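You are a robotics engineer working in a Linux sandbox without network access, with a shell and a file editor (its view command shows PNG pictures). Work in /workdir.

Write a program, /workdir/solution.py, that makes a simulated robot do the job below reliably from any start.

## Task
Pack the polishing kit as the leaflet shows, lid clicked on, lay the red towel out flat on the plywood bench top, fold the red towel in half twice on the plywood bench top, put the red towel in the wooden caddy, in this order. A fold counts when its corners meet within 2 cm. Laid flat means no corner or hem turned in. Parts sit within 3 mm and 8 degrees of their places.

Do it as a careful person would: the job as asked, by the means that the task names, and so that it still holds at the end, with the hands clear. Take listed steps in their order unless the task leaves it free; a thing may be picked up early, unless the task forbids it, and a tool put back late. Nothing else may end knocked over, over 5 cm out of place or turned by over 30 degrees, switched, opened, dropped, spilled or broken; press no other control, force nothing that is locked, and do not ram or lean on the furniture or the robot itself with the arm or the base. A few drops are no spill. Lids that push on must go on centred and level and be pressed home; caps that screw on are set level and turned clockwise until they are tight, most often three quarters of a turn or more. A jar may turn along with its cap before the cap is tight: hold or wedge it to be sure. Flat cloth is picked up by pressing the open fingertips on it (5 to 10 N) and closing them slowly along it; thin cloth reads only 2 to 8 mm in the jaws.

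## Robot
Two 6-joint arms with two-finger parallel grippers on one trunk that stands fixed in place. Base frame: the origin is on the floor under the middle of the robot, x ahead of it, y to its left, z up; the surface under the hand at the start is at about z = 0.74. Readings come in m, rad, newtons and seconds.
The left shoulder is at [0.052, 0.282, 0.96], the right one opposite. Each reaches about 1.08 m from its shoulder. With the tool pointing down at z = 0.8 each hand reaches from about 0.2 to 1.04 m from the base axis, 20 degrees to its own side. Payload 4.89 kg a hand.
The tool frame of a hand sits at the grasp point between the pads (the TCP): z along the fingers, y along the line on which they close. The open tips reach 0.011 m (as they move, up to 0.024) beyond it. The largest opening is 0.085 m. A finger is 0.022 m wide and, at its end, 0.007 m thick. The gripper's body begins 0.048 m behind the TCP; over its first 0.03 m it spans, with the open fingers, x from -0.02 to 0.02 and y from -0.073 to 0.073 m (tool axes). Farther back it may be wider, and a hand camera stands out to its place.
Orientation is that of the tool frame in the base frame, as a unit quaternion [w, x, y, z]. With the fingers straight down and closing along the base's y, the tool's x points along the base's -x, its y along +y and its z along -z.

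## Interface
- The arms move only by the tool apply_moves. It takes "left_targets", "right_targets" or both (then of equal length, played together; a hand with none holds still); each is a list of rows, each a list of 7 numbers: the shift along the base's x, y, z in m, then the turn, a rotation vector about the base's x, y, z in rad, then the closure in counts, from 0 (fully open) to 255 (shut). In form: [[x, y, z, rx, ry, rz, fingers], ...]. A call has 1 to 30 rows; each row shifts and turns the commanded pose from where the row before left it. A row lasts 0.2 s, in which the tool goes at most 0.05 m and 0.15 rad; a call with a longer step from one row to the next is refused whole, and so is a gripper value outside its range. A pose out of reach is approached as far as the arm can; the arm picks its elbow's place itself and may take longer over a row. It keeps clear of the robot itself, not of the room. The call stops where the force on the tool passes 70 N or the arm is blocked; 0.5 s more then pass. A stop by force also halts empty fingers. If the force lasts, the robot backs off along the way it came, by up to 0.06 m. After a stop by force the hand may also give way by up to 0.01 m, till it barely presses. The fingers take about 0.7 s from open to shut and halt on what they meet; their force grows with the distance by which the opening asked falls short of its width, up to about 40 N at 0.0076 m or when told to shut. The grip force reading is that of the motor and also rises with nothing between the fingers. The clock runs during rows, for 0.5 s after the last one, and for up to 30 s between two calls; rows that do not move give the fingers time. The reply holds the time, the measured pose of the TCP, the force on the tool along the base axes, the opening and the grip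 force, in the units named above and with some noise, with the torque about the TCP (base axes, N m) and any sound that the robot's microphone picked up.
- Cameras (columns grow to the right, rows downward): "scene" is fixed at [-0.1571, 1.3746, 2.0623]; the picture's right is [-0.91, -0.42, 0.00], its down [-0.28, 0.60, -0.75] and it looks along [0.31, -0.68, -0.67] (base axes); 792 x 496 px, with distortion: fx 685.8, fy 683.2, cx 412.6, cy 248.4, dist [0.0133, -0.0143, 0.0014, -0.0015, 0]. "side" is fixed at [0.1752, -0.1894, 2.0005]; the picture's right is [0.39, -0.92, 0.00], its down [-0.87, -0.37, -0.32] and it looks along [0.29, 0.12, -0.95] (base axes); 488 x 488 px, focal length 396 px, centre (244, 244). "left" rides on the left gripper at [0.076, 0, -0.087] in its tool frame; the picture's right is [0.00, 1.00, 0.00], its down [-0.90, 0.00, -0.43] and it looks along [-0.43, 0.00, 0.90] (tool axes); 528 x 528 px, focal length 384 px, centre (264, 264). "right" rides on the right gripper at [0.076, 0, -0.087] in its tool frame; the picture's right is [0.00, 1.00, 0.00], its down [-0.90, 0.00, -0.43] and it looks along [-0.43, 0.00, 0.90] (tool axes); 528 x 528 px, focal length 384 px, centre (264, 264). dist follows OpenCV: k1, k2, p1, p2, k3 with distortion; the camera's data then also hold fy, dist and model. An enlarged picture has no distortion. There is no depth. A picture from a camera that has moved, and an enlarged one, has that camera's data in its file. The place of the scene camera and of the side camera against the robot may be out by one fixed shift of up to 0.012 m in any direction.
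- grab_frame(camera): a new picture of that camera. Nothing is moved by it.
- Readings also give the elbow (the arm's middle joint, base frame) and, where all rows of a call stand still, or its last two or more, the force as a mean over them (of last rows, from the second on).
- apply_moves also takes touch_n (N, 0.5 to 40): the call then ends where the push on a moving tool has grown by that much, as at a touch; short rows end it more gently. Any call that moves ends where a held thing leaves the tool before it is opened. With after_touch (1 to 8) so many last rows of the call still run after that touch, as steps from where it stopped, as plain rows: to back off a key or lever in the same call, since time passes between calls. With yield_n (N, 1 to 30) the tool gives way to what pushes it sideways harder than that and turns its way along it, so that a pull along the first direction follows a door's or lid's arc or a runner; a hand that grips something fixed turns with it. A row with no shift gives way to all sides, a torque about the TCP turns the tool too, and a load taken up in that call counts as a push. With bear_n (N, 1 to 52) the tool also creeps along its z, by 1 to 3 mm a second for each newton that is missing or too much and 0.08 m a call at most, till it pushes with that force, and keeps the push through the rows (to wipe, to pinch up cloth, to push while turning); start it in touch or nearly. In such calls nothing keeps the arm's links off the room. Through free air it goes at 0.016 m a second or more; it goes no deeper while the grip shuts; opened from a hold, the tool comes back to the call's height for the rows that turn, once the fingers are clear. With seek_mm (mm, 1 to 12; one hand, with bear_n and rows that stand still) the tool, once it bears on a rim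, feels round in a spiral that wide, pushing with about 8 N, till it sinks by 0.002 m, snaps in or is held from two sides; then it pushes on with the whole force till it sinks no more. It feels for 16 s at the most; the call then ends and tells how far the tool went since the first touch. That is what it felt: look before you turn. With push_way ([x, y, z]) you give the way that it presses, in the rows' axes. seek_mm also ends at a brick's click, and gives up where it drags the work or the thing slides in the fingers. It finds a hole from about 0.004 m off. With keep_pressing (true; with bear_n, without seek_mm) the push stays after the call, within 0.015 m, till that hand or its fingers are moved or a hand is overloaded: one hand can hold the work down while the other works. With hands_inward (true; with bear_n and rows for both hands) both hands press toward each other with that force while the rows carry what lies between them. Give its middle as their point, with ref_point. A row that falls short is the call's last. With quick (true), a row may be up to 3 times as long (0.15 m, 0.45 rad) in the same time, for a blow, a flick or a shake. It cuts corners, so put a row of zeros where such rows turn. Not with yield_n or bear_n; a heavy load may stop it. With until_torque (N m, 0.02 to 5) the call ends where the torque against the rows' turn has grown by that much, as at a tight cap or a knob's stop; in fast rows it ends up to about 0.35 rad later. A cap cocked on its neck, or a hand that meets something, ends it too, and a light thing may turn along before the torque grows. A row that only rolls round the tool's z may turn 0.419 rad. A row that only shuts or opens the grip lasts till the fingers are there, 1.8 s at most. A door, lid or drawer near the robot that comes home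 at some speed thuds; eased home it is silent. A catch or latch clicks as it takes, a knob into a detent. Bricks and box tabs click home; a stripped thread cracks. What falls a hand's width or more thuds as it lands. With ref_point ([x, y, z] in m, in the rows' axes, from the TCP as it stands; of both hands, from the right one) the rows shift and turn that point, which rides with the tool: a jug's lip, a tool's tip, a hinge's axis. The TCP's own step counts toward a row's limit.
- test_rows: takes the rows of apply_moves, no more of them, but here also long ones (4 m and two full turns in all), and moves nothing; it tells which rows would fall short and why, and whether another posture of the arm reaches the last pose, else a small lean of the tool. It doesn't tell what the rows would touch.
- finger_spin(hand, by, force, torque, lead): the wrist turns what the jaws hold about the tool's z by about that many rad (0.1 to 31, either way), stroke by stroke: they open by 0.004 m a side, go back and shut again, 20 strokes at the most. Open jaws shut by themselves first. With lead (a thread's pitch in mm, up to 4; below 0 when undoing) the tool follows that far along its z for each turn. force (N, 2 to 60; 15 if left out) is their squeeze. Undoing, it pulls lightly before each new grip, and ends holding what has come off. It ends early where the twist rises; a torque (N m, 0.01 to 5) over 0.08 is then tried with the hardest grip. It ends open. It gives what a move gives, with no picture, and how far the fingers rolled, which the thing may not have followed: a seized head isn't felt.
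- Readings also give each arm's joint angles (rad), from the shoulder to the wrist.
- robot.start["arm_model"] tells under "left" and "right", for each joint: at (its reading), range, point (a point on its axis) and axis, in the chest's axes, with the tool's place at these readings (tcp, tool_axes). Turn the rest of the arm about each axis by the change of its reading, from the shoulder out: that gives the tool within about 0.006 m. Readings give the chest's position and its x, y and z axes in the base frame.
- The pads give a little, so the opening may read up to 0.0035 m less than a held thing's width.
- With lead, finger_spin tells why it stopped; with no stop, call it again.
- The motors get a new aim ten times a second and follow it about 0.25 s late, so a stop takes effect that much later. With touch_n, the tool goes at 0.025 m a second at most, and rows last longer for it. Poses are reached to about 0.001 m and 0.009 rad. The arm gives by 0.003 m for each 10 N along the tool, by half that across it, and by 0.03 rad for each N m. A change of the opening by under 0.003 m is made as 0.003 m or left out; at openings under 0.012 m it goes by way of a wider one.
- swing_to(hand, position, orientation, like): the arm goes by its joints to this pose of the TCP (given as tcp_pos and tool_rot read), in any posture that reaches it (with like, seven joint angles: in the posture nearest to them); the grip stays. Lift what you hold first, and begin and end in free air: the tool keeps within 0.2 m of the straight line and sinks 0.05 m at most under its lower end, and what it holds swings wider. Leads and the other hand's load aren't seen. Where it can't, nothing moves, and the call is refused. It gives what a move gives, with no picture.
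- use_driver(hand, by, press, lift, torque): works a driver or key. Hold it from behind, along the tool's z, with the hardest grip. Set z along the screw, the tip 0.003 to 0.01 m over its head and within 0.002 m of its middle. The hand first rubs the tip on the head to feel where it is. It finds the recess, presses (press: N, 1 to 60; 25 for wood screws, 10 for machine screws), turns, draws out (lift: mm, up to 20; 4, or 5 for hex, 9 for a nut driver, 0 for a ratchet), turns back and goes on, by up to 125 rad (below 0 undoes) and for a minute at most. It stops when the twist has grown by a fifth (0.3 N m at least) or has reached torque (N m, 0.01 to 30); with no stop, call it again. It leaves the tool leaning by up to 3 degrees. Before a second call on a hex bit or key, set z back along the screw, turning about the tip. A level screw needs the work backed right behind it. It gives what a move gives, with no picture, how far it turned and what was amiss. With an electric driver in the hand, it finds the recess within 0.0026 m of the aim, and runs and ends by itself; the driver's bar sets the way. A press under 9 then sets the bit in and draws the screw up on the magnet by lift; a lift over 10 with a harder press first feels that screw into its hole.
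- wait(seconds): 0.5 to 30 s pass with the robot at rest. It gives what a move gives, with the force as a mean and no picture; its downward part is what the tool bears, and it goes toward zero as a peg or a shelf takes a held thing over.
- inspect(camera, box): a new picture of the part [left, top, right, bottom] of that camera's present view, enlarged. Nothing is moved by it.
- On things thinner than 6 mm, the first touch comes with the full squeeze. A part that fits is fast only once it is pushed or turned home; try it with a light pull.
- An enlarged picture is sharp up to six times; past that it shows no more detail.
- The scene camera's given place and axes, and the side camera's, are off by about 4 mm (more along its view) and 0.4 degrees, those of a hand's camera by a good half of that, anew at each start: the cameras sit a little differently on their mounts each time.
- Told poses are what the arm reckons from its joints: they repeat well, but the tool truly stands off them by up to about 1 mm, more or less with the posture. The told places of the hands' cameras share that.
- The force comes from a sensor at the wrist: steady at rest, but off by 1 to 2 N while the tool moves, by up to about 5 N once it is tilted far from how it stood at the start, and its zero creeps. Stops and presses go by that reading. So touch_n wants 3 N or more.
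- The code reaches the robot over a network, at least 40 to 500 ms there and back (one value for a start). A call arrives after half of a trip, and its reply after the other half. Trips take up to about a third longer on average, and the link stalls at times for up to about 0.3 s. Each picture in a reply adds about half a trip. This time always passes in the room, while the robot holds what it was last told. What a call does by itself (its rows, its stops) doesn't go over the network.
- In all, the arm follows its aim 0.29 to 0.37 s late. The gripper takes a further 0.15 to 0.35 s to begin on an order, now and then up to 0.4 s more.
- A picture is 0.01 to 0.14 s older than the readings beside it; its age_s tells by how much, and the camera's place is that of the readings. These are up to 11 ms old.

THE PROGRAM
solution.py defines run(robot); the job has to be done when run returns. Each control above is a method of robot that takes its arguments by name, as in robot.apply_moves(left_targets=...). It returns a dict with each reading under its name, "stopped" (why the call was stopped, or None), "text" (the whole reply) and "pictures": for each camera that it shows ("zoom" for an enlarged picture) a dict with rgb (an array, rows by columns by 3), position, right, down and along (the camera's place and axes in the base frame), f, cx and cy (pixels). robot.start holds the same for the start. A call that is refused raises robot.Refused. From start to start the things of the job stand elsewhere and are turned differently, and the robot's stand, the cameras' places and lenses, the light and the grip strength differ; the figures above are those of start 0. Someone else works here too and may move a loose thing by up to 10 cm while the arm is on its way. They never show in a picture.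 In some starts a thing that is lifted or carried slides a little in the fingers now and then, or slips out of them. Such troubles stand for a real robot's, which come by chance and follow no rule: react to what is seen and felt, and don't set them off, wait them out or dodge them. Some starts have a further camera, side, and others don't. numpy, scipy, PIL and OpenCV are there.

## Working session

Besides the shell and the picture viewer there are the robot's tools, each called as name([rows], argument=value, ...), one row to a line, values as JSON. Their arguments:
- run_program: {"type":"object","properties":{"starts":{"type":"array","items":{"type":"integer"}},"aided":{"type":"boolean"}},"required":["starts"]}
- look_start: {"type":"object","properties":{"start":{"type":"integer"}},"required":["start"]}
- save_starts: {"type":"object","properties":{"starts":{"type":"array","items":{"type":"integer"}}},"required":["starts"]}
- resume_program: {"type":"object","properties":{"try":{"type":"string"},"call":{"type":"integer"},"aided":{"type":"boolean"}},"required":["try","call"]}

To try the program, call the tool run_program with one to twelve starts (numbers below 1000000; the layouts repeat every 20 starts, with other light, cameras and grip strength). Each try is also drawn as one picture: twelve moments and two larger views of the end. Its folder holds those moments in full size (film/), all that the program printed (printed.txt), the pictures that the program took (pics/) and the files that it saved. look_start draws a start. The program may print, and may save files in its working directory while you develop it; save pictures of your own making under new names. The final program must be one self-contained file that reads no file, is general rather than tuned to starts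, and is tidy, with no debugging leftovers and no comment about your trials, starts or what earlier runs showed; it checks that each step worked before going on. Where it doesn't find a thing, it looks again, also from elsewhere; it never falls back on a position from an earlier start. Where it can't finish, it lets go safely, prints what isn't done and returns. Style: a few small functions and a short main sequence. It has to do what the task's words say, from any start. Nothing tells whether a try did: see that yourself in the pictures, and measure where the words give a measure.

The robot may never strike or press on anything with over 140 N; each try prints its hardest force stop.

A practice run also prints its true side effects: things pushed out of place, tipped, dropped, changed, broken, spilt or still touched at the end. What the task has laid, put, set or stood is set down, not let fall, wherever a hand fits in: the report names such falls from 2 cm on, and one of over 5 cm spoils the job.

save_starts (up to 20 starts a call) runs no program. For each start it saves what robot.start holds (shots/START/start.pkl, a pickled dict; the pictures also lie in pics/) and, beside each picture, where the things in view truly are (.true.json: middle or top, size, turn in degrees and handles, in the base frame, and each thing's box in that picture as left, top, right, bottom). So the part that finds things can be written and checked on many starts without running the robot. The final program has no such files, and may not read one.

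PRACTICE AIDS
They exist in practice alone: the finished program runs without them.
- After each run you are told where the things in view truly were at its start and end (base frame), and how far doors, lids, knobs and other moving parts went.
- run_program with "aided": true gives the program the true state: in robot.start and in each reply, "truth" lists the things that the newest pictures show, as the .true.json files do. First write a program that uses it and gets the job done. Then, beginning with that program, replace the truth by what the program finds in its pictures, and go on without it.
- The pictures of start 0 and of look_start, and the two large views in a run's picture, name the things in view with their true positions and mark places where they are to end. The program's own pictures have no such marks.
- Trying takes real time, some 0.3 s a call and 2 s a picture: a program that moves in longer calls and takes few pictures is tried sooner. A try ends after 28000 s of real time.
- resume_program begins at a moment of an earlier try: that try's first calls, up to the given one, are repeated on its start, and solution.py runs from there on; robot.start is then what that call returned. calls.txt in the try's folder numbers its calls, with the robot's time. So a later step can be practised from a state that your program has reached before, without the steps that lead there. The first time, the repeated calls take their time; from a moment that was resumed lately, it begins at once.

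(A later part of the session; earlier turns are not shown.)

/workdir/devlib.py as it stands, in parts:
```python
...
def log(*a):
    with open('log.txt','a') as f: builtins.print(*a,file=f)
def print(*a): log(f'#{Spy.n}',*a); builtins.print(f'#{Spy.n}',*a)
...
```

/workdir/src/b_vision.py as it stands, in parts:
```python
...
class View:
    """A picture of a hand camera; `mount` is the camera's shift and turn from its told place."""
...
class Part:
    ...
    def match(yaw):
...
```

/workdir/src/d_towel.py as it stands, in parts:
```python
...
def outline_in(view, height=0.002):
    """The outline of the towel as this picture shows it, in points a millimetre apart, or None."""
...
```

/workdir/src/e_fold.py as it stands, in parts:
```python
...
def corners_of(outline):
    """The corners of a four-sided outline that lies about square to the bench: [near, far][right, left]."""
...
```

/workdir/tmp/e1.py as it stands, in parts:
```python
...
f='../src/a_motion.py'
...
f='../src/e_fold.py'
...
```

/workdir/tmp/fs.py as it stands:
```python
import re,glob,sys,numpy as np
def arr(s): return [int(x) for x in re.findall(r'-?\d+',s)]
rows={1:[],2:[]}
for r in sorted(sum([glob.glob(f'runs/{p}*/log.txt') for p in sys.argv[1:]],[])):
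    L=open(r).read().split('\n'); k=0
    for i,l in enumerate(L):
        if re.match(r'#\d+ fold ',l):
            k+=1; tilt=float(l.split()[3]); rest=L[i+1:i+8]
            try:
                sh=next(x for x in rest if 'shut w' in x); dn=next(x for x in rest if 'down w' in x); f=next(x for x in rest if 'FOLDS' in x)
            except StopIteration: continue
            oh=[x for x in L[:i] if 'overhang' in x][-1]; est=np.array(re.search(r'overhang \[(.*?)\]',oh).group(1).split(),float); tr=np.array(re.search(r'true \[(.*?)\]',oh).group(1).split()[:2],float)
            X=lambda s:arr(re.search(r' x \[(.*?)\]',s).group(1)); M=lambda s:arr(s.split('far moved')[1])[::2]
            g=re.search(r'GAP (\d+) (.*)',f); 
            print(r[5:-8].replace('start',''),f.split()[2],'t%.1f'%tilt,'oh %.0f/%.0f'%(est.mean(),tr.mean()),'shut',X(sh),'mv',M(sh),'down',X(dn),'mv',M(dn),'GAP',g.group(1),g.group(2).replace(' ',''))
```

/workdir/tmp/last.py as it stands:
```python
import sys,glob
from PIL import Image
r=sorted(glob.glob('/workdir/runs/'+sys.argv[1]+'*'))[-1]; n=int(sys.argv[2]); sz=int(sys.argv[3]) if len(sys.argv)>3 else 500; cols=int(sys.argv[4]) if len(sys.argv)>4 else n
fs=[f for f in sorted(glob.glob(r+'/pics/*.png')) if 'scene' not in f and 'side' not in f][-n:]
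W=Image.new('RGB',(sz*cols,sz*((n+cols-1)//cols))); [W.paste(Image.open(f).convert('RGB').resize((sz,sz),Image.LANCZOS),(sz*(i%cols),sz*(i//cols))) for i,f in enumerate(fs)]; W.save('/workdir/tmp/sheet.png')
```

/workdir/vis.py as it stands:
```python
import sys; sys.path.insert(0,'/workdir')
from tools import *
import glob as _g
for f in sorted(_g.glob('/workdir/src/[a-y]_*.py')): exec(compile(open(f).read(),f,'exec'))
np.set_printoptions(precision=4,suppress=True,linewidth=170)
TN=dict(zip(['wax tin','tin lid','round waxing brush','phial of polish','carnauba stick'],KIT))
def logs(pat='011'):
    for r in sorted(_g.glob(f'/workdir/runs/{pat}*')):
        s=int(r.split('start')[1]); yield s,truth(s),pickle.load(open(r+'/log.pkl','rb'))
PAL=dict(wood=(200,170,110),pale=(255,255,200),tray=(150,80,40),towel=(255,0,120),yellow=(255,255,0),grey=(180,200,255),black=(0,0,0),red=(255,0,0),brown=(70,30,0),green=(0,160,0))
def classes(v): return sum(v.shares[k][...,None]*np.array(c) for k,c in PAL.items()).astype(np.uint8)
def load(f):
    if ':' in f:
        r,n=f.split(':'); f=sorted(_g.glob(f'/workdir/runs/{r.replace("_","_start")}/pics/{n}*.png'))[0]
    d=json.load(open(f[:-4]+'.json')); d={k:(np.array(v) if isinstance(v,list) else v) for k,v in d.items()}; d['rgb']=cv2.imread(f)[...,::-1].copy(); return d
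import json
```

run_program(starts=[23,25,28,29,30,32,37,39], aided=true)

```text
start 23: the program ran to its end; ended at 623 s after 296 calls; force stops 0; side effects: none; picture: runs/074_start23/film.png
truly, at the start (base frame, m): wooden caddy middle [0.713, -0.334, 0.755], turned 12.0 degrees; wax tin middle [0.852, -0.062, 0.755], turned -25.0 degrees; round waxing brush middle [0.646, -0.088, 0.776], turned -176.0 degrees; phial of polish middle [0.817, 0.087, 0.776], turned -41.0 degrees; carnauba stick middle [0.542, -0.001, 0.765], turned 26.0 degrees; tin lid middle [0.728, -0.029, 0.745], turned 57.0 degrees; red towel middle [0.667, 0.217, 0.744], its own corners [[0.629, 0.185, 0.742], [0.538, 0.026, 0.741], [0.664, 0.259, 0.742], [0.808, 0.4, 0.741]], 68% lying open; plywood bench top top [0.84, 0.015, 0.74], turned -90.0 degrees; wooden caddy top [0.72, -0.37, 0.745], turned 12.0 degrees
truly, at the end (base frame, m): wooden caddy middle [0.713, -0.332, 0.755], turned 12.0 degrees; wax tin middle [0.615, -0.239, 0.767], turned -25.0 degrees; round waxing brush middle [0.676, -0.225, 0.788], turned -176.0 degrees; phial of polish middle [0.729, -0.214, 0.788], turned -30.0 degrees; carnauba stick middle [0.777, -0.203, 0.777], turned 26.0 degrees; tin lid middle [0.615, -0.239, 0.779], turned 57.0 degrees; red towel middle [0.717, -0.369, 0.748], its own corners [[0.626, -0.308, 0.749], [0.628, -0.303, 0.748], [0.629, -0.302, 0.746], [0.629, -0.312, 0.753]], 26% lying open; plywood bench top top [0.84, 0.015, 0.74], turned -90.0 degrees; wooden caddy top [0.721, -0.368, 0.745], turned 12.0 degrees
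spreads 5 slides 3 gaps 1:5 1:4 2:6 2:6 2:6 Y:10

start 25: the program ran to its end; ended at 727 s after 286 calls; force stops 0; side effects: none; picture: runs/074_start25/film.png
truly, at the start (base frame, m): wooden caddy middle [0.76, -0.482, 0.755], turned 88.0 degrees; wax tin middle [0.897, -0.293, 0.755], turned 104.0 degrees; round waxing brush middle [0.717, -0.243, 0.776], turned -179.0 degrees; phial of polish middle [0.826, -0.101, 0.776], turned -154.0 degrees; carnauba stick middle [0.705, -0.17, 0.765], turned -142.0 degrees; tin lid middle [0.85, -0.202, 0.745], turned -47.0 degrees; red towel middle [0.768, 0.095, 0.744], its own corners [[0.722, 0.076, 0.742], [0.589, -0.051, 0.741], [0.777, 0.136, 0.742], [0.955, 0.231, 0.741]], 68% lying open; plywood bench top top [0.89, -0.135, 0.74], turned -90.0 degrees; wooden caddy top [0.797, -0.484, 0.745], turned 88.0 degrees
truly, at the end (base frame, m): wooden caddy middle [0.758, -0.483, 0.755], turned 87.0 degrees; wax tin middle [0.643, -0.555, 0.767], turned 46.0 degrees; round waxing brush middle [0.646, -0.492, 0.788], turned -88.0 degrees; phial of polish middle [0.649, -0.437, 0.788], turned -86.0 degrees; carnauba stick middle [0.651, -0.389, 0.777], turned -63.0 degrees; tin lid middle [0.643, -0.555, 0.779], turned -82.0 degrees; red towel middle [0.802, -0.488, 0.749], its own corners [[0.728, -0.403, 0.75], [0.735, -0.402, 0.748], [0.74, -0.402, 0.746], [0.725, -0.412, 0.753]], 26% lying open; plywood bench top top [0.89, -0.135, 0.74], turned -90.0 degrees; wooden caddy top [0.795, -0.485, 0.745], turned 87.0 degrees
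spreads 4 slides 3 gaps 1:7 1:7 2:20 2:20 2:20 Y:18

start 28: the program ran to its end; ended at 637 s after 301 calls; force stops 0; side effects: none; picture: runs/074_start28/film.png
truly, at the start (base frame, m): wooden caddy middle [0.721, -0.292, 0.755], turned 104.0 degrees; wax tin middle [0.878, -0.03, 0.755], turned -172.0 degrees; round waxing brush middle [0.534, -0.042, 0.776], turned -161.0 degrees; phial of polish middle [0.717, 0.006, 0.776], turned 72.0 degrees; carnauba stick middle [0.634, -0.023, 0.765], turned -69.0 degrees; tin lid middle [0.731, -0.092, 0.745], turned 98.0 degrees; red towel middle [0.719, 0.257, 0.744], its own corners [[0.676, 0.234, 0.742], [0.555, 0.096, 0.741], [0.725, 0.299, 0.742], [0.893, 0.409, 0.741]], 67% lying open; plywood bench top top [0.84, 0.015, 0.74], turned -90.0 degrees; wooden caddy top [0.757, -0.283, 0.745], turned 104.0 degrees
truly, at the end (base frame, m): wooden caddy middle [0.721, -0.291, 0.755], turned 104.0 degrees; wax tin middle [0.631, -0.393, 0.767], turned 154.0 degrees; round waxing brush middle [0.615, -0.332, 0.788], turned 142.0 degrees; phial of polish middle [0.602, -0.278, 0.788], turned 15.0 degrees; carnauba stick middle [0.59, -0.232, 0.777], turned -137.0 degrees; tin lid middle [0.631, -0.393, 0.779], turned 53.0 degrees; red towel middle [0.75, -0.283, 0.75], its own corners [[0.661, -0.223, 0.75], [0.663, -0.217, 0.748], [0.661, -0.218, 0.746], [0.663, -0.225, 0.752]], 26% lying open; plywood bench top top [0.84, 0.015, 0.74], turned -90.0 degrees; wooden caddy top [0.757, -0.282, 0.745], turned 104.0 degrees
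spreads 6 slides 3 gaps 1:5 1:5 2:8 2:8 2:8 Y:8

start 29: the program ran to its end; ended at 601 s after 284 calls; force stops 0; side effects: none; picture: runs/074_start29/film.png
truly, at the start (base frame, m): wooden caddy middle [0.824, -0.503, 0.755], turned 8.0 degrees; wax tin middle [0.898, -0.139, 0.755], turned 18.0 degrees; round waxing brush middle [0.986, -0.274, 0.776], turned -80.0 degrees; phial of polish middle [0.831, -0.218, 0.776], turned -137.0 degrees; carnauba stick middle [0.74, -0.26, 0.765], turned 18.0 degrees; tin lid middle [0.795, -0.093, 0.745], turned -3.0 degrees; red towel middle [0.753, 0.137, 0.744], its own corners [[0.709, 0.117, 0.742], [0.581, -0.015, 0.741], [0.761, 0.179, 0.742], [0.935, 0.28, 0.741]], 68% lying open; plywood bench top top [0.89, -0.085, 0.74], turned -90.0 degrees; wooden caddy top [0.829, -0.54, 0.745], turned 8.0 degrees
truly, at the end (base frame, m): wooden caddy middle [0.824, -0.503, 0.755], turned 8.0 degrees; wax tin middle [0.733, -0.402, 0.767], turned 19.0 degrees; round waxing brush middle [0.795, -0.393, 0.788], turned -80.0 degrees; phial of polish middle [0.85, -0.386, 0.788], turned -137.0 degrees; carnauba stick middle [0.897, -0.379, 0.777], turned 18.0 degrees; tin lid middle [0.733, -0.402, 0.779], turned -2.0 degrees; red towel middle [0.822, -0.546, 0.75], its own corners [[0.757, -0.629, 0.75], [0.754, -0.632, 0.747], [0.755, -0.637, 0.746], [0.765, -0.627, 0.752]], 26% lying open; plywood bench top top [0.89, -0.085, 0.74], turned -90.0 degrees; wooden caddy top [0.829, -0.539, 0.745], turned 8.0 degrees
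spreads 4 slides 3 gaps 1:3 1:3 2:5 2:6 2:7 Y:14

start 30: the program ran to its end; ended at 667 s after 316 calls; force stops 0; side effects: none; picture: runs/074_start30/film.png
truly, at the start (base frame, m): wooden caddy middle [0.634, -0.356, 0.755], turned 8.0 degrees; wax tin middle [0.715, -0.031, 0.755], turned 105.0 degrees; round waxing brush middle [0.515, -0.144, 0.776], turned 138.0 degrees; phial of polish middle [0.372, 0.093, 0.776], turned 69.0 degrees; carnauba stick middle [0.446, -0.052, 0.765], turned 125.0 degrees; tin lid middle [0.661, -0.138, 0.745], turned 99.0 degrees; red towel middle [0.558, 0.226, 0.744], its own corners [[0.532, 0.185, 0.742], [0.494, 0.005, 0.741], [0.543, 0.265, 0.742], [0.636, 0.444, 0.741]], 68% lying open; plywood bench top top [0.69, 0.015, 0.74], turned -90.0 degrees; wooden caddy top [0.639, -0.392, 0.745], turned 8.0 degrees; leaflet middle [0.907, -0.124, 0.873], turned -94.0 degrees
truly, at the end (base frame, m): wooden caddy middle [0.634, -0.355, 0.755], turned 8.0 degrees; wax tin middle [0.543, -0.254, 0.767], turned 105.0 degrees; round waxing brush middle [0.605, -0.245, 0.788], turned 139.0 degrees; phial of polish middle [0.659, -0.238, 0.788], turned 69.0 degrees; carnauba stick middle [0.707, -0.231, 0.777], turned 125.0 degrees; tin lid middle [0.543, -0.254, 0.779], turned 156.0 degrees; red towel middle [0.637, -0.4, 0.75], its own corners [[0.569, -0.482, 0.75], [0.568, -0.484, 0.748], [0.567, -0.487, 0.746], [0.573, -0.48, 0.755]], 26% lying open; plywood bench top top [0.69, 0.015, 0.74], turned -90.0 degrees; wooden caddy top [0.639, -0.391, 0.745], turned 8.0 degrees
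spreads 5 slides 4 gaps 1:5 1:4 2:4 2:4 2:3 Y:9

start 32: the program ran to its end; ended at 655 s after 309 calls; force stops 0; side effects: none; picture: runs/074_start32/film.png
truly, at the start (base frame, m): wooden caddy middle [0.763, -0.422, 0.755], turned -11.0 degrees; wax tin middle [0.854, -0.156, 0.755], turned 84.0 degrees; round waxing brush middle [0.613, -0.146, 0.776], turned -63.0 degrees; phial of polish middle [0.722, -0.199, 0.776], turned -74.0 degrees; carnauba stick middle [0.787, -0.038, 0.765], turned 78.0 degrees; tin lid middle [0.703, -0.065, 0.745], turned -180.0 degrees; red towel middle [0.733, 0.164, 0.744], its own corners [[0.695, 0.132, 0.742], [0.604, -0.027, 0.741], [0.731, 0.206, 0.742], [0.874, 0.347, 0.741]], 68% lying open; plywood bench top top [0.84, -0.035, 0.74], turned -90.0 degrees; wooden caddy top [0.756, -0.458, 0.745], turned -11.0 degrees
truly, at the end (base frame, m): wooden caddy middle [0.763, -0.422, 0.755], turned -11.0 degrees; wax tin middle [0.71, -0.296, 0.767], turned 82.0 degrees; round waxing brush middle [0.771, -0.309, 0.788], turned -63.0 degrees; phial of polish middle [0.825, -0.32, 0.788], turned -74.0 degrees; carnauba stick middle [0.873, -0.329, 0.777], turned 78.0 degrees; tin lid middle [0.71, -0.296, 0.779], turned 180.0 degrees; red towel middle [0.743, -0.463, 0.749], its own corners [[0.654, -0.515, 0.751], [0.656, -0.525, 0.748], [0.652, -0.53, 0.746], [0.66, -0.525, 0.753]], 26% lying open; plywood bench top top [0.84, -0.035, 0.74], turned -90.0 degrees; wooden caddy top [0.756, -0.458, 0.745], turned -11.0 degrees
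spreads 7 slides 3 gaps 1:8 1:10 2:9 2:10 2:10 Y:15

start 37: the program ran to its end; ended at 638 s after 322 calls; force stops 0; side effects: none; picture: runs/074_start37/film.png
truly, at the start (base frame, m): wooden caddy middle [0.683, -0.376, 0.755], turned 18.0 degrees; wax tin middle [0.778, -0.049, 0.755], turned -3.0 degrees; round waxing brush middle [0.584, -0.07, 0.776], turned -38.0 degrees; phial of polish middle [0.485, -0.049, 0.776], turned -170.0 degrees; carnauba stick middle [0.6, -0.148, 0.765], turned -24.0 degrees; tin lid middle [0.693, -0.005, 0.745], turned 99.0 degrees; red towel middle [0.629, 0.244, 0.744], its own corners [[0.595, 0.209, 0.742], [0.524, 0.039, 0.741], [0.621, 0.285, 0.742], [0.746, 0.443, 0.741]], 68% lying open; plywood bench top top [0.79, 0.015, 0.74], turned -90.0 degrees; wooden caddy top [0.694, -0.411, 0.745], turned 18.0 degrees
truly, at the end (base frame, m): wooden caddy middle [0.682, -0.376, 0.755], turned 18.0 degrees; wax tin middle [0.575, -0.292, 0.767], turned -4.0 degrees; round waxing brush middle [0.634, -0.273, 0.788], turned -27.0 degrees; phial of polish middle [0.687, -0.256, 0.788], turned -169.0 degrees; carnauba stick middle [0.733, -0.241, 0.777], turned -13.0 degrees; tin lid middle [0.575, -0.292, 0.779], turned 99.0 degrees; red towel middle [0.692, -0.412, 0.749], its own corners [[0.596, -0.36, 0.75], [0.6, -0.358, 0.748], [0.595, -0.359, 0.746], [0.597, -0.365, 0.753]], 26% lying open; plywood bench top top [0.79, 0.015, 0.74], turned -90.0 degrees; wooden caddy top [0.694, -0.411, 0.745], turned 18.0 degrees
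#49 Trying again: the tin lid slipped out
spreads 5 slides 4 gaps 1:2 1:3 2:6 2:7 2:7 Y:7

start 39: the program ran to its end; ended at 589 s after 291 calls; force stops 0; side effects: none; picture: runs/074_start39/film.png
truly, at the start (base frame, m): wooden caddy middle [0.667, -0.377, 0.755], turned 23.0 degrees; wax tin middle [0.714, 0.014, 0.755], turned -94.0 degrees; round waxing brush middle [0.522, -0.031, 0.776], turned -92.0 degrees; phial of polish middle [0.481, -0.14, 0.776], turned 170.0 degrees; carnauba stick middle [0.776, -0.119, 0.765], turned -22.0 degrees; tin lid middle [0.812, -0.054, 0.745], turned 85.0 degrees; red towel middle [0.653, 0.262, 0.744], its own corners [[0.607, 0.244, 0.742], [0.471, 0.121, 0.741], [0.663, 0.303, 0.742], [0.843, 0.394, 0.741]], 68% lying open; plywood bench top top [0.79, 0.015, 0.74], turned -90.0 degrees; wooden caddy top [0.681, -0.411, 0.745], turned 23.0 degrees; leaflet middle [1.001, -0.21, 0.873], turned -96.0 degrees
truly, at the end (base frame, m): wooden caddy middle [0.667, -0.377, 0.755], turned 23.0 degrees; wax tin middle [0.553, -0.303, 0.767], turned -93.0 degrees; round waxing brush middle [0.61, -0.279, 0.788], turned -81.0 degrees; phial of polish middle [0.661, -0.258, 0.788], turned -178.0 degrees; carnauba stick middle [0.705, -0.239, 0.777], turned -11.0 degrees; tin lid middle [0.553, -0.303, 0.779], turned 63.0 degrees; red towel middle [0.679, -0.413, 0.749], its own corners [[0.581, -0.367, 0.749], [0.584, -0.36, 0.748], [0.584, -0.358, 0.746], [0.584, -0.371, 0.752]], 26% lying open; plywood bench top top [0.79, 0.015, 0.74], turned -90.0 degrees; wooden caddy top [0.681, -0.411, 0.745], turned 23.0 degrees
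spreads 4 slides 3 gaps 1:3 1:3 2:15 2:15 2:14 Y:13
```

```bash
cd /workdir; python tmp/fs.py 074; for s in 25 39; do grep -A5 "fold -0.3.*-0.3\|fold .*-0.5" runs/074_start$s/log.txt | cut -c1-150; done; grep -h "TRAY\|stow\|diamond.*\|shut w 8" runs/074*/log.txt | grep -v "diamond \[1" | cut -c1-130; python tmp/last.py 074 1 400 4
```

```text
074_23 1 t0.9 oh 22/20 shut [-14, -15, 310, 308] mv [-2, -2] down [5, 3, 21, 17] mv [1, -1] GAP 5 [[2,0],[4,-3]]
074_23 2 t1.0 oh 20/16 shut [-12, -11, 314, 313] mv [-2, -2] down [6, 6, 26, 26] mv [2, 3] GAP 6 [[0,2],[-3,6],[-3,4]]
074_25 1 t1.0 oh 22/18 shut [-23, -12, 302, 312] mv [-2, 0] down [7, 13, 19, 24] mv [3, 0] GAP 7 [[7,3],[0,2]]
074_25 2 t1.0 oh 20/20 shut [-16, -13, 310, 307] mv [-2, -2] down [10, 8, 31, 29] mv [8, 9] GAP 20 [[1,-7],[1,10],[-4,13]]
074_28 1 t0.9 oh 23/20 shut [-17, -13, 307, 310] mv [-2, -1] down [7, 6, 25, 22] mv [4, -1] GAP 5 [[-1,-2],[3,-4]]
074_28 2 t1.0 oh 20/18 shut [-14, -12, 312, 310] mv [-2, -2] down [8, 7, 30, 28] mv [4, 4] GAP 8 [[2,-1],[-2,6],[-2,3]]
074_29 1 t1.0 oh 21/16 shut [-15, -9, 311, 314] mv [-2, 0] down [6, 7, 27, 21] mv [7, 0] GAP 3 [[-2,-3],[-3,-1]]
074_29 2 t1.0 oh 20/16 shut [-11, -11, 313, 310] mv [-2, -2] down [12, 11, 31, 28] mv [3, 3] GAP 5 [[3,-3],[3,0],[0,2]]
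074_30 1 t0.7 oh 22/18 shut [-11, -14, 308, 307] mv [-3, -3] down [5, 3, 22, 19] mv [-1, -3] GAP 5 [[1,0],[3,-4]]
074_30 2 t0.6 oh 22/18 shut [-12, -11, 298, 297] mv [-14, -15] down [3, 4, 18, 18] mv [-15, -15] GAP 4 [[0,1],[3,3],[2,2]]
074_32 1 t0.9 oh 18/16 shut [-13, -11, 314, 311] mv [-1, 0] down [4, 3, 22, 23] mv [-1, 4] GAP 8 [[-4,1],[-8,-1]]
074_32 2 t1.0 oh 23/18 shut [-16, -15, 308, 309] mv [-4, -4] down [7, 6, 24, 24] mv [-5, -6] GAP 9 [[-1,-4],[4,-9],[0,0]]
074_37 1 t0.7 oh 21/18 shut [-11, -9, 305, 315] mv [-9, -1] down [5, 13, 24, 26] mv [-2, -2] GAP 2 [[-2,1],[-2,-2]]
074_37 2 t0.7 oh 21/20 shut [-11, -11, 307, 308] mv [-6, -5] down [10, 8, 27, 27] mv [0, 0] GAP 6 [[0,-2],[1,2],[-1,4]]
074_39 1 t0.7 oh 21/18 shut [-12, -11, 307, 309] mv [-6, -3] down [5, 7, 20, 26] mv [-5, 2] GAP 3 [[3,1],[-2,-1]]
074_39 2 t0.7 oh 19/16 shut [-9, -9, 310, 309] mv [-4, -4] down [7, 6, 32, 31] mv [6, 6] GAP 15 [[-1,3],[-5,11],[-8,13]]
#228 fold -0.300 1.000 (-0.3, -0.3)
    shut w 2.4 2.8 x [-16 -13 310 307] y [140 141 126 132] z [18 14  1  3] far moved [[-2, -1], [-2, -2]]
#238 corner 0.813 [-0.1 12.5]
#239 corner 0.877 [2.6 5.2]
#239 true [  1.2 157.8] [-2.8  3.7]
    down w 2.4 2.8 x [10  8 31 29] y [139 140 122 129] z [32 31  1  3] far moved [[8, -3], [9, -3]]
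#234 fold -0.300 0.700 (-0.3, -0.3)
    shut w 3.2 3.2 x [ -9  -9 310 309] y [138 140 128 130] z [18 17  1  2] far moved [[-4, 0], [-4, -1]]
#244 corner 0.820 [-2.3 11. ]
#245 corner 0.923 [-1.1  6.6]
#245 true [  0.3 161.1] [-2.8  6.5]
    down w 2.5 2.9 x [ 7  6 32 31] y [138 140 127 130] z [27 26  1  8] far moved [[6, -2], [6, -2]]
#274 diamond [0.2 1.4] [ 1.   -0.01]
#278 stow 0.004 [-0.83  0.55] [ 0.94  0.3  -0.16]
    shut w 84.7 4.9 x [-19 -18 -18 -17] y [-6  0 -6  1] z [19 17 20 15] far moved [[2, -2], [2, 0]]
#295 TRAY open 0.260 top 22 box 169x165 fill 0.961 area 0.254 GAP 10 [[-1, -1], [-3, -6], [0, -10]]
#263 diamond [ 0.1 -0.8] [1.   0.01]
#268 stow 0.003 [-0.67  0.74] [ 0.67  0.19 -0.31]
    shut w 85.3 3.6 x [-19 -21 -13  -9] y [-4  2  8 14] z [19 20 13 11] far moved [[2, 0], [3, 0]]
#285 TRAY open 0.260 top 22 box 175x170 fill 0.947 area 0.265 GAP 18 [[-5, 0], [-12, -1], [-15, -10]]
#279 diamond [-0.8 -0.2] [ 1. -0.]
#283 stow 0.013 [-0.85  0.52] [-2.12  0.    0.15]
    shut w 85.3 4.3 x [-21 -18 -20 -18] y [-3  6 -2  3] z [21 17 21 16] far moved [[2, -1], [4, 0]]
#300 TRAY open 0.260 top 26 box 168x165 fill 0.949 area 0.250 GAP 8 [[2, 1], [0, -5], [2, -7]]
#262 diamond [0.2 1.2] [ 1.   -0.01]
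#266 stow -0.003 [-0.6 -0.8] [-0.56 -0.29 -0.31]
    shut w 84.8 4.0 x [-19 -19 -17 -17] y [-5  0 -1  3] z [20 19 16 17] far moved [[3, -1], [3, -1]]
#283 TRAY open 0.260 top 27 box 169x167 fill 0.924 area 0.247 GAP 14 [[-1, 5], [2, 8], [10, 10]]
#293 diamond [0.  0.4] [1. 0.]
#297 stow 0.001 [-0.6 -0.8] [-0.62 -0.1  -0.3 ]
    shut w 85.2 4.1 x [-17 -16 -13 -13] y [-2 -2 -3 -2] z [24 23 19 17] far moved [[6, 0], [6, 0]]
#315 TRAY open 0.260 top 25 box 172x171 fill 0.927 area 0.258 GAP 9 [[1, 3], [2, 5], [6, 7]]
#286 diamond [-1.3 -1.5] [1.   0.01]
#290 stow 0.000 [-0.83 -0.55] [2.21 0.19 0.31]
    shut w 85.2 4.0 x [-19 -17 -15 -16] y [-4 -3 -1  6] z [24 19 19 20] far moved [[4, 0], [3, 0]]
#308 TRAY open 0.260 top 36 box 171x167 fill 0.927 area 0.250 GAP 15 [[4, 5], [2, 15], [8, 5]]
#304 stow 0.000 [-0.88  0.47] [ 1.02  0.4  -0.16]
    shut w 85.3 4.3 x [-17 -17 -14 -13] y [-2  2  2  5] z [19 18 14 14] far moved [[3, 0], [2, 1]]
#321 TRAY open 0.260 top 27 box 170x167 fill 0.947 area 0.255 GAP 7 [[5, 1], [1, -1], [2, -6]]
#273 stow 0.004 [-0.93  0.38] [1.18 0.4  0.  ]
    shut w 85.3 4.7 x [-16 -17 -14 -12] y [-5 -1  8 11] z [18 18 15 13] far moved [[2, -1], [2, 0]]
#290 TRAY open 0.260 top 22 box 170x165 fill 0.958 area 0.255 GAP 13 [[0, -2], [-3, -9], [0, -13]]
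```

View /workdir/tmp/sheet.png

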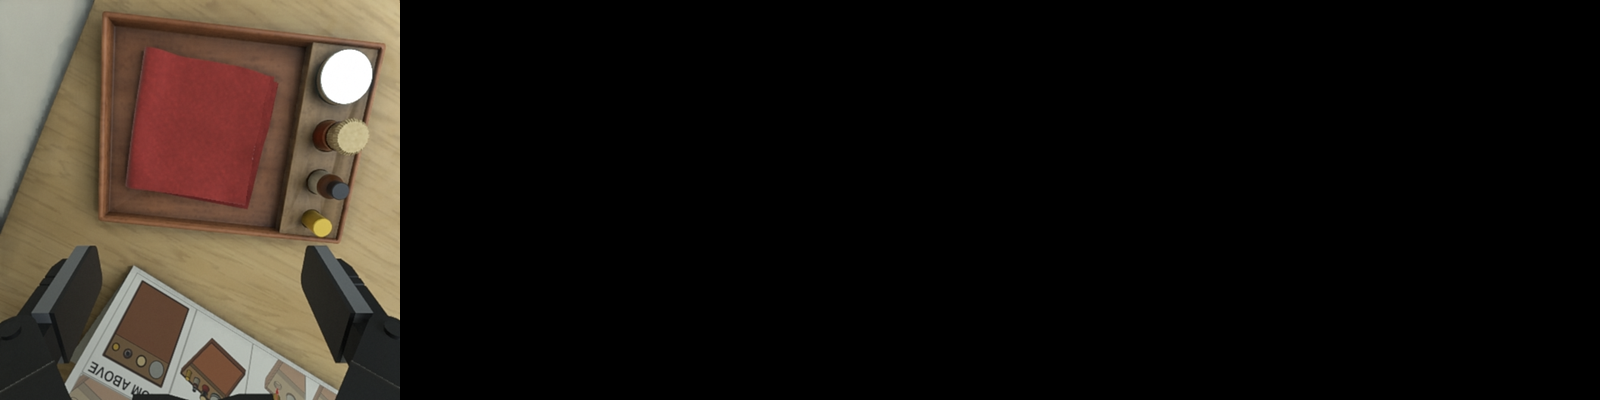

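```bash
cd /workdir && cat > tmp/fs2.py <<'E'
import re,glob,sys,numpy as np
def arr(s): return np.array([float(x) for x in re.findall(r'-?\d+\.?\d*',s)])
out={1:[],2:[]}
for r in sorted(sum([glob.glob(f'runs/{p}*/log.txt') for p in sys.argv[1:]],[])):
    L=open(r).read().split('\n')
    for i,l in enumerate(L):
        if re.match(r'#\d+ fold ',l):
            rest=L[i+1:i+9]
            try:
                sh=next(x for x in rest if 'shut w' in x); dn=next(x for x in rest if 'down w' in x); f=next(x for x in rest if 'FOLDS' in x)
            except StopIteration: continue
            cs=[arr(x.split('corner')[1]) for x in rest if ' corner ' in x]; cs=[c[1:]*(1 if abs(c[1:]).max()>0 else 0) for c in cs]
            Y=lambda s,k='y':arr(re.search(' '+k+r' \[(.*?)\]',s).group(1)); M=lambda s:arr(s.split('far moved')[1])
            y=Y(dn); k=int(f.split()[2]); g=re.search(r'GAP (\d+) (.*)',f); v=arr(g.group(2)).reshape(-1,2)
            ex=v[:,0].mean() if k==1 else v[1:,0].mean()-v[0,0]/2
            out[k].append('%s t%.1f seenR %3.0f %3.0f seenL %3.0f %3.0f | mv shut x%3.0f y%3.0f down x%3.0f y%3.0f | err y %3.0f x %3.0f gap %s'%(r[5:-8].replace('start',''),float(l.split()[3]),*cs[0],*cs[1],M(sh)[::2].mean(),M(sh)[1::2].mean(),M(dn)[::2].mean(),M(dn)[1::2].mean(),y[:2].mean()-y[2:].mean(),ex,g.group(1)))
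for k in out: print('fold',k); print('\n'.join(out[k]))
E
python tmp/fs2.py 069 070 074
```

```text
fold 1
069_50 t0.7 seenR  -1  -7 seenL  -1   5 | mv shut x -2 y -2 down x  0 y -2 | err y  -2 x   6 gap 7
069_51 t0.7 seenR   6  -6 seenL   7  11 | mv shut x  0 y -0 down x  2 y -0 | err y  -3 x  -4 gap 5
069_52 t0.9 seenR   6  -5 seenL   7  13 | mv shut x  0 y  0 down x  2 y  0 | err y   0 x  -4 gap 4
069_53 t0.9 seenR   3  -4 seenL   2   6 | mv shut x  0 y  0 down x  2 y -0 | err y  -2 x  -1 gap 5
070_21 t0.7 seenR   2  -2 seenL  -3   6 | mv shut x -2 y  0 down x  2 y  0 | err y   1 x  -4 gap 9
070_22 t0.7 seenR   2  -6 seenL   4  10 | mv shut x  0 y  0 down x  2 y -0 | err y  -2 x  -3 gap 4
070_24 t0.9 seenR   3  -4 seenL   4  12 | mv shut x -1 y  2 down x  2 y  1 | err y  -1 x  -2 gap 4
074_23 t0.9 seenR   4  -6 seenL   3  10 | mv shut x -2 y -0 down x  0 y  0 | err y  -1 x   3 gap 5
074_25 t1.0 seenR   3  -1 seenL   6  10 | mv shut x -1 y -0 down x  2 y -0 | err y   4 x   4 gap 7
074_28 t0.9 seenR   2  -7 seenL   2   7 | mv shut x -2 y  0 down x  2 y  0 | err y  -2 x   1 gap 5
074_29 t1.0 seenR   6  -6 seenL   6   4 | mv shut x -1 y -1 down x  4 y -1 | err y  -2 x  -2 gap 3
074_30 t0.7 seenR  -1  -4 seenL  -1   7 | mv shut x -3 y  0 down x -2 y  0 | err y  -2 x   2 gap 5
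074_32 t0.9 seenR   1  -6 seenL   1  10 | mv shut x -0 y -0 down x  2 y -1 | err y  -1 x  -6 gap 8
074_37 t0.7 seenR  -0  -8 seenL   7   6 | mv shut x -5 y -6 down x -2 y -6 | err y   0 x  -2 gap 2
074_39 t0.7 seenR  -2  -7 seenL   1  10 | mv shut x -4 y -2 down x -2 y -2 | err y   0 x   0 gap 3
fold 2
069_50 t0.6 seenR  -1   7 seenL  -6   8 | mv shut x -6 y  2 down x -8 y  5 | err y  -1 x   0 gap 5
069_51 t0.7 seenR  -0  -1 seenL   3   4 | mv shut x -2 y -1 down x -1 y -1 | err y  -1 x  -2 gap 6
069_52 t1.0 seenR   1  -1 seenL   5   4 | mv shut x -1 y -2 down x  0 y -0 | err y   2 x  -8 gap 13
069_53 t1.0 seenR   3   3 seenL  -0   4 | mv shut x -2 y  1 down x  2 y  0 | err y   3 x  -4 gap 9
070_21 t0.7 seenR  -3   9 seenL -14   7 | mv shut x-13 y  6 down x-20 y  6 | err y  -4 x  -4 gap 18
070_22 t0.7 seenR  -5  -2 seenL  -4   4 | mv shut x -6 y -2 down x -4 y  0 | err y   1 x   4 gap 7
070_24 t1.0 seenR   2   0 seenL   5   8 | mv shut x  0 y  0 down x  6 y  0 | err y  10 x  -4 gap 13
074_23 t1.0 seenR   3  -0 seenL   3   8 | mv shut x -2 y  0 down x  2 y -0 | err y   3 x  -3 gap 6
074_25 t1.0 seenR  -0  12 seenL   3   5 | mv shut x -2 y -2 down x  8 y -3 | err y  14 x  -2 gap 20
074_28 t1.0 seenR  -1   0 seenL   1   4 | mv shut x -2 y -1 down x  4 y -1 | err y   4 x  -3 gap 8
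074_29 t1.0 seenR  -2  -0 seenL   4   2 | mv shut x -2 y -1 down x  3 y -2 | err y   2 x   0 gap 5
074_30 t0.6 seenR  -9   3 seenL -11   6 | mv shut x-14 y  3 down x-15 y  5 | err y  -2 x   2 gap 4
074_32 t1.0 seenR  -0  -6 seenL  -4   2 | mv shut x -4 y -4 down x -6 y -2 | err y  -4 x   2 gap 9
074_37 t0.7 seenR  -2   1 seenL   1   3 | mv shut x -6 y  0 down x  0 y -0 | err y   4 x   0 gap 6
074_39 t0.7 seenR  -2  11 seenL  -1   7 | mv shut x -4 y -0 down x  6 y -2 | err y  10 x  -6 gap 15
```

```bash
cd /workdir && cat tmp/vis.py | head -40; cat runs/074_start25/pics/$(ls runs/074_start25/pics | grep scene.json | tail -2 | head -1) | head -c 600; ls runs/074_start25/pics | grep png | tail -24 | tr '\n' ' '
```

```text
{"position": [0.6321, 0.8094, 1.5701], "right": [-0.9964, -0.0852, 0.0], "down": [-0.0597, 0.6982, -0.7134], "along": [0.0608, -0.7108, -0.7007], "f": 467.9, "cx": 412.6, "cy": 248.4, "fy": 466.1, "dist": [0.0133, -0.0143, 0.0014, -0.0015, 0], "model": "radial", "age_s": 0.097}225_right.png 233_right.png 236_scene.png 241_zoom.png 244_right.png 245_left.png 248_zoom.png 255_right.png 263_right.png 270_right.png 273_scene.png 278_zoom.png 281_right.png 282_left.png 284_zoom.png 292_right.png 301_right.png 308_right.png 309_scene.png 311_right.png 319_zoom.png 321_zoom.png 325_zoom.png 331_right.png cat: tmp/vis.py: No such file or directory
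```

```bash
cd /workdir && cat py; cat vis.py | head -30; cat > tmp/skew.py <<'E'
from vis import *
import re,glob,json
def arr(s): return np.array([float(x) for x in re.findall(r'-?\d+\.?\d*',s)])
def load(f):
    d=json.load(open(f[:-4]+'.json')); d={k:np.array(v) if isinstance(v,list) else v for k,v in d.items()}; d['rgb']=cv2.imread(f)[...,::-1]; return View(d)
for r in sorted(sum([glob.glob(f'/workdir/runs/{p}*') for p in ('069','070','074')],[])):
    L=open(r+'/log.txt').read().split('\n'); P=sorted(glob.glob(r+'/pics/*.png'))
    folds=[i for i,l in enumerate(L) if re.match(r'#\d+ fold ',l)]
    marks=[i for i,p in enumerate(P) if 'scene' in p and i>10]
    for k,(i,m) in enumerate(zip(folds,marks)):
        if k!=1 or 'start23' in r and '070' in r: continue
        y=arr(re.search(r' y \[(.*?)\]',L[i+1]).group(1)); mv=arr(L[i+1].split('far moved')[1])
        v=load(P[m-1]); o=outline_in(v); c=corners_of(o)*1000
        true=y[2:].mean()-mv[1::2].mean()-y[:2].mean()
        print(r[14:],'true %.0f  left %.0f  mean %.0f   widths %.0f %.0f'%(true,c[1,1,1]-c[0,1,1]-true,c[1,:,1].mean()-c[0,:,1].mean()-true,*(c[:,1,1]-c[:,0,1])),y)
E
./py tmp/skew.py
```

```text
#!/bin/bash
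cd /workdir; PYTHONPATH=/workdir:$PYTHONPATH python "$@"
import sys; sys.path.insert(0,'/workdir')
from tools import *
import glob as _g
for f in sorted(_g.glob('/workdir/src/[a-y]_*.py')): exec(compile(open(f).read(),f,'exec'))
np.set_printoptions(precision=4,suppress=True,linewidth=170)
TN=dict(zip(['wax tin','tin lid','round waxing brush','phial of polish','carnauba stick'],KIT))
def logs(pat='011'):
    for r in sorted(_g.glob(f'/workdir/runs/{pat}*')):
        s=int(r.split('start')[1]); yield s,truth(s),pickle.load(open(r+'/log.pkl','rb'))
PAL=dict(wood=(200,170,110),pale=(255,255,200),tray=(150,80,40),towel=(255,0,120),yellow=(255,255,0),grey=(180,200,255),black=(0,0,0),red=(255,0,0),brown=(70,30,0),green=(0,160,0))
def classes(v): return sum(v.shares[k][...,None]*np.array(c) for k,c in PAL.items()).astype(np.uint8)
def load(f):
    if ':' in f:
        r,n=f.split(':'); f=sorted(_g.glob(f'/workdir/runs/{r.replace("_","_start")}/pics/{n}*.png'))[0]
    d=json.load(open(f[:-4]+'.json')); d={k:(np.array(v) if isinstance(v,list) else v) for k,v in d.items()}; d['rgb']=cv2.imread(f)[...,::-1].copy(); return d
import json
069_start50 true -12  left -5  mean -4   widths 160 157 [135. 142. 127. 130.]
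069_start51 true -2  left -3  mean -4   widths 156 158 [133. 137. 130. 135.]
069_start52 true -12  left 2  mean -0   widths 154 158 [136. 139. 123. 126.]
069_start53 true -4  left 2  mean 1   widths 158 159 [140. 141. 135. 139.]
070_start21 true -8  left -9  mean -9   widths 160 160 [131. 138. 132. 132.]
070_start22 true -4  left -1  mean -3   widths 154 159 [132. 136. 126. 129.]
070_start24 true -10  left 2  mean 2   widths 156 156 [141. 142. 129. 133.]
074_start23 true -5  left -6  mean -4   widths 160 156 [136. 138. 131. 133.]
074_start25 true -10  left 2  mean -0   widths 157 161 [140. 141. 126. 132.]
074_start28 true -5  left -1  mean -1   widths 158 157 [138. 141. 133. 134.]
074_start29 true -7  left -3  mean -4   widths 155 158 [135. 138. 127. 130.]
074_start30 true -0  left -5  mean -4   widths 159 158 [136. 138. 139. 140.]
074_start32 true -12  left -6  mean -6   widths 159 159 [127. 137. 115. 118.]
074_start37 true -4  left -2  mean -3   widths 157 159 [137. 139. 133. 135.]
074_start39 true -10  left -3  mean -4   widths 157 157 [138. 140. 128. 130.]
```

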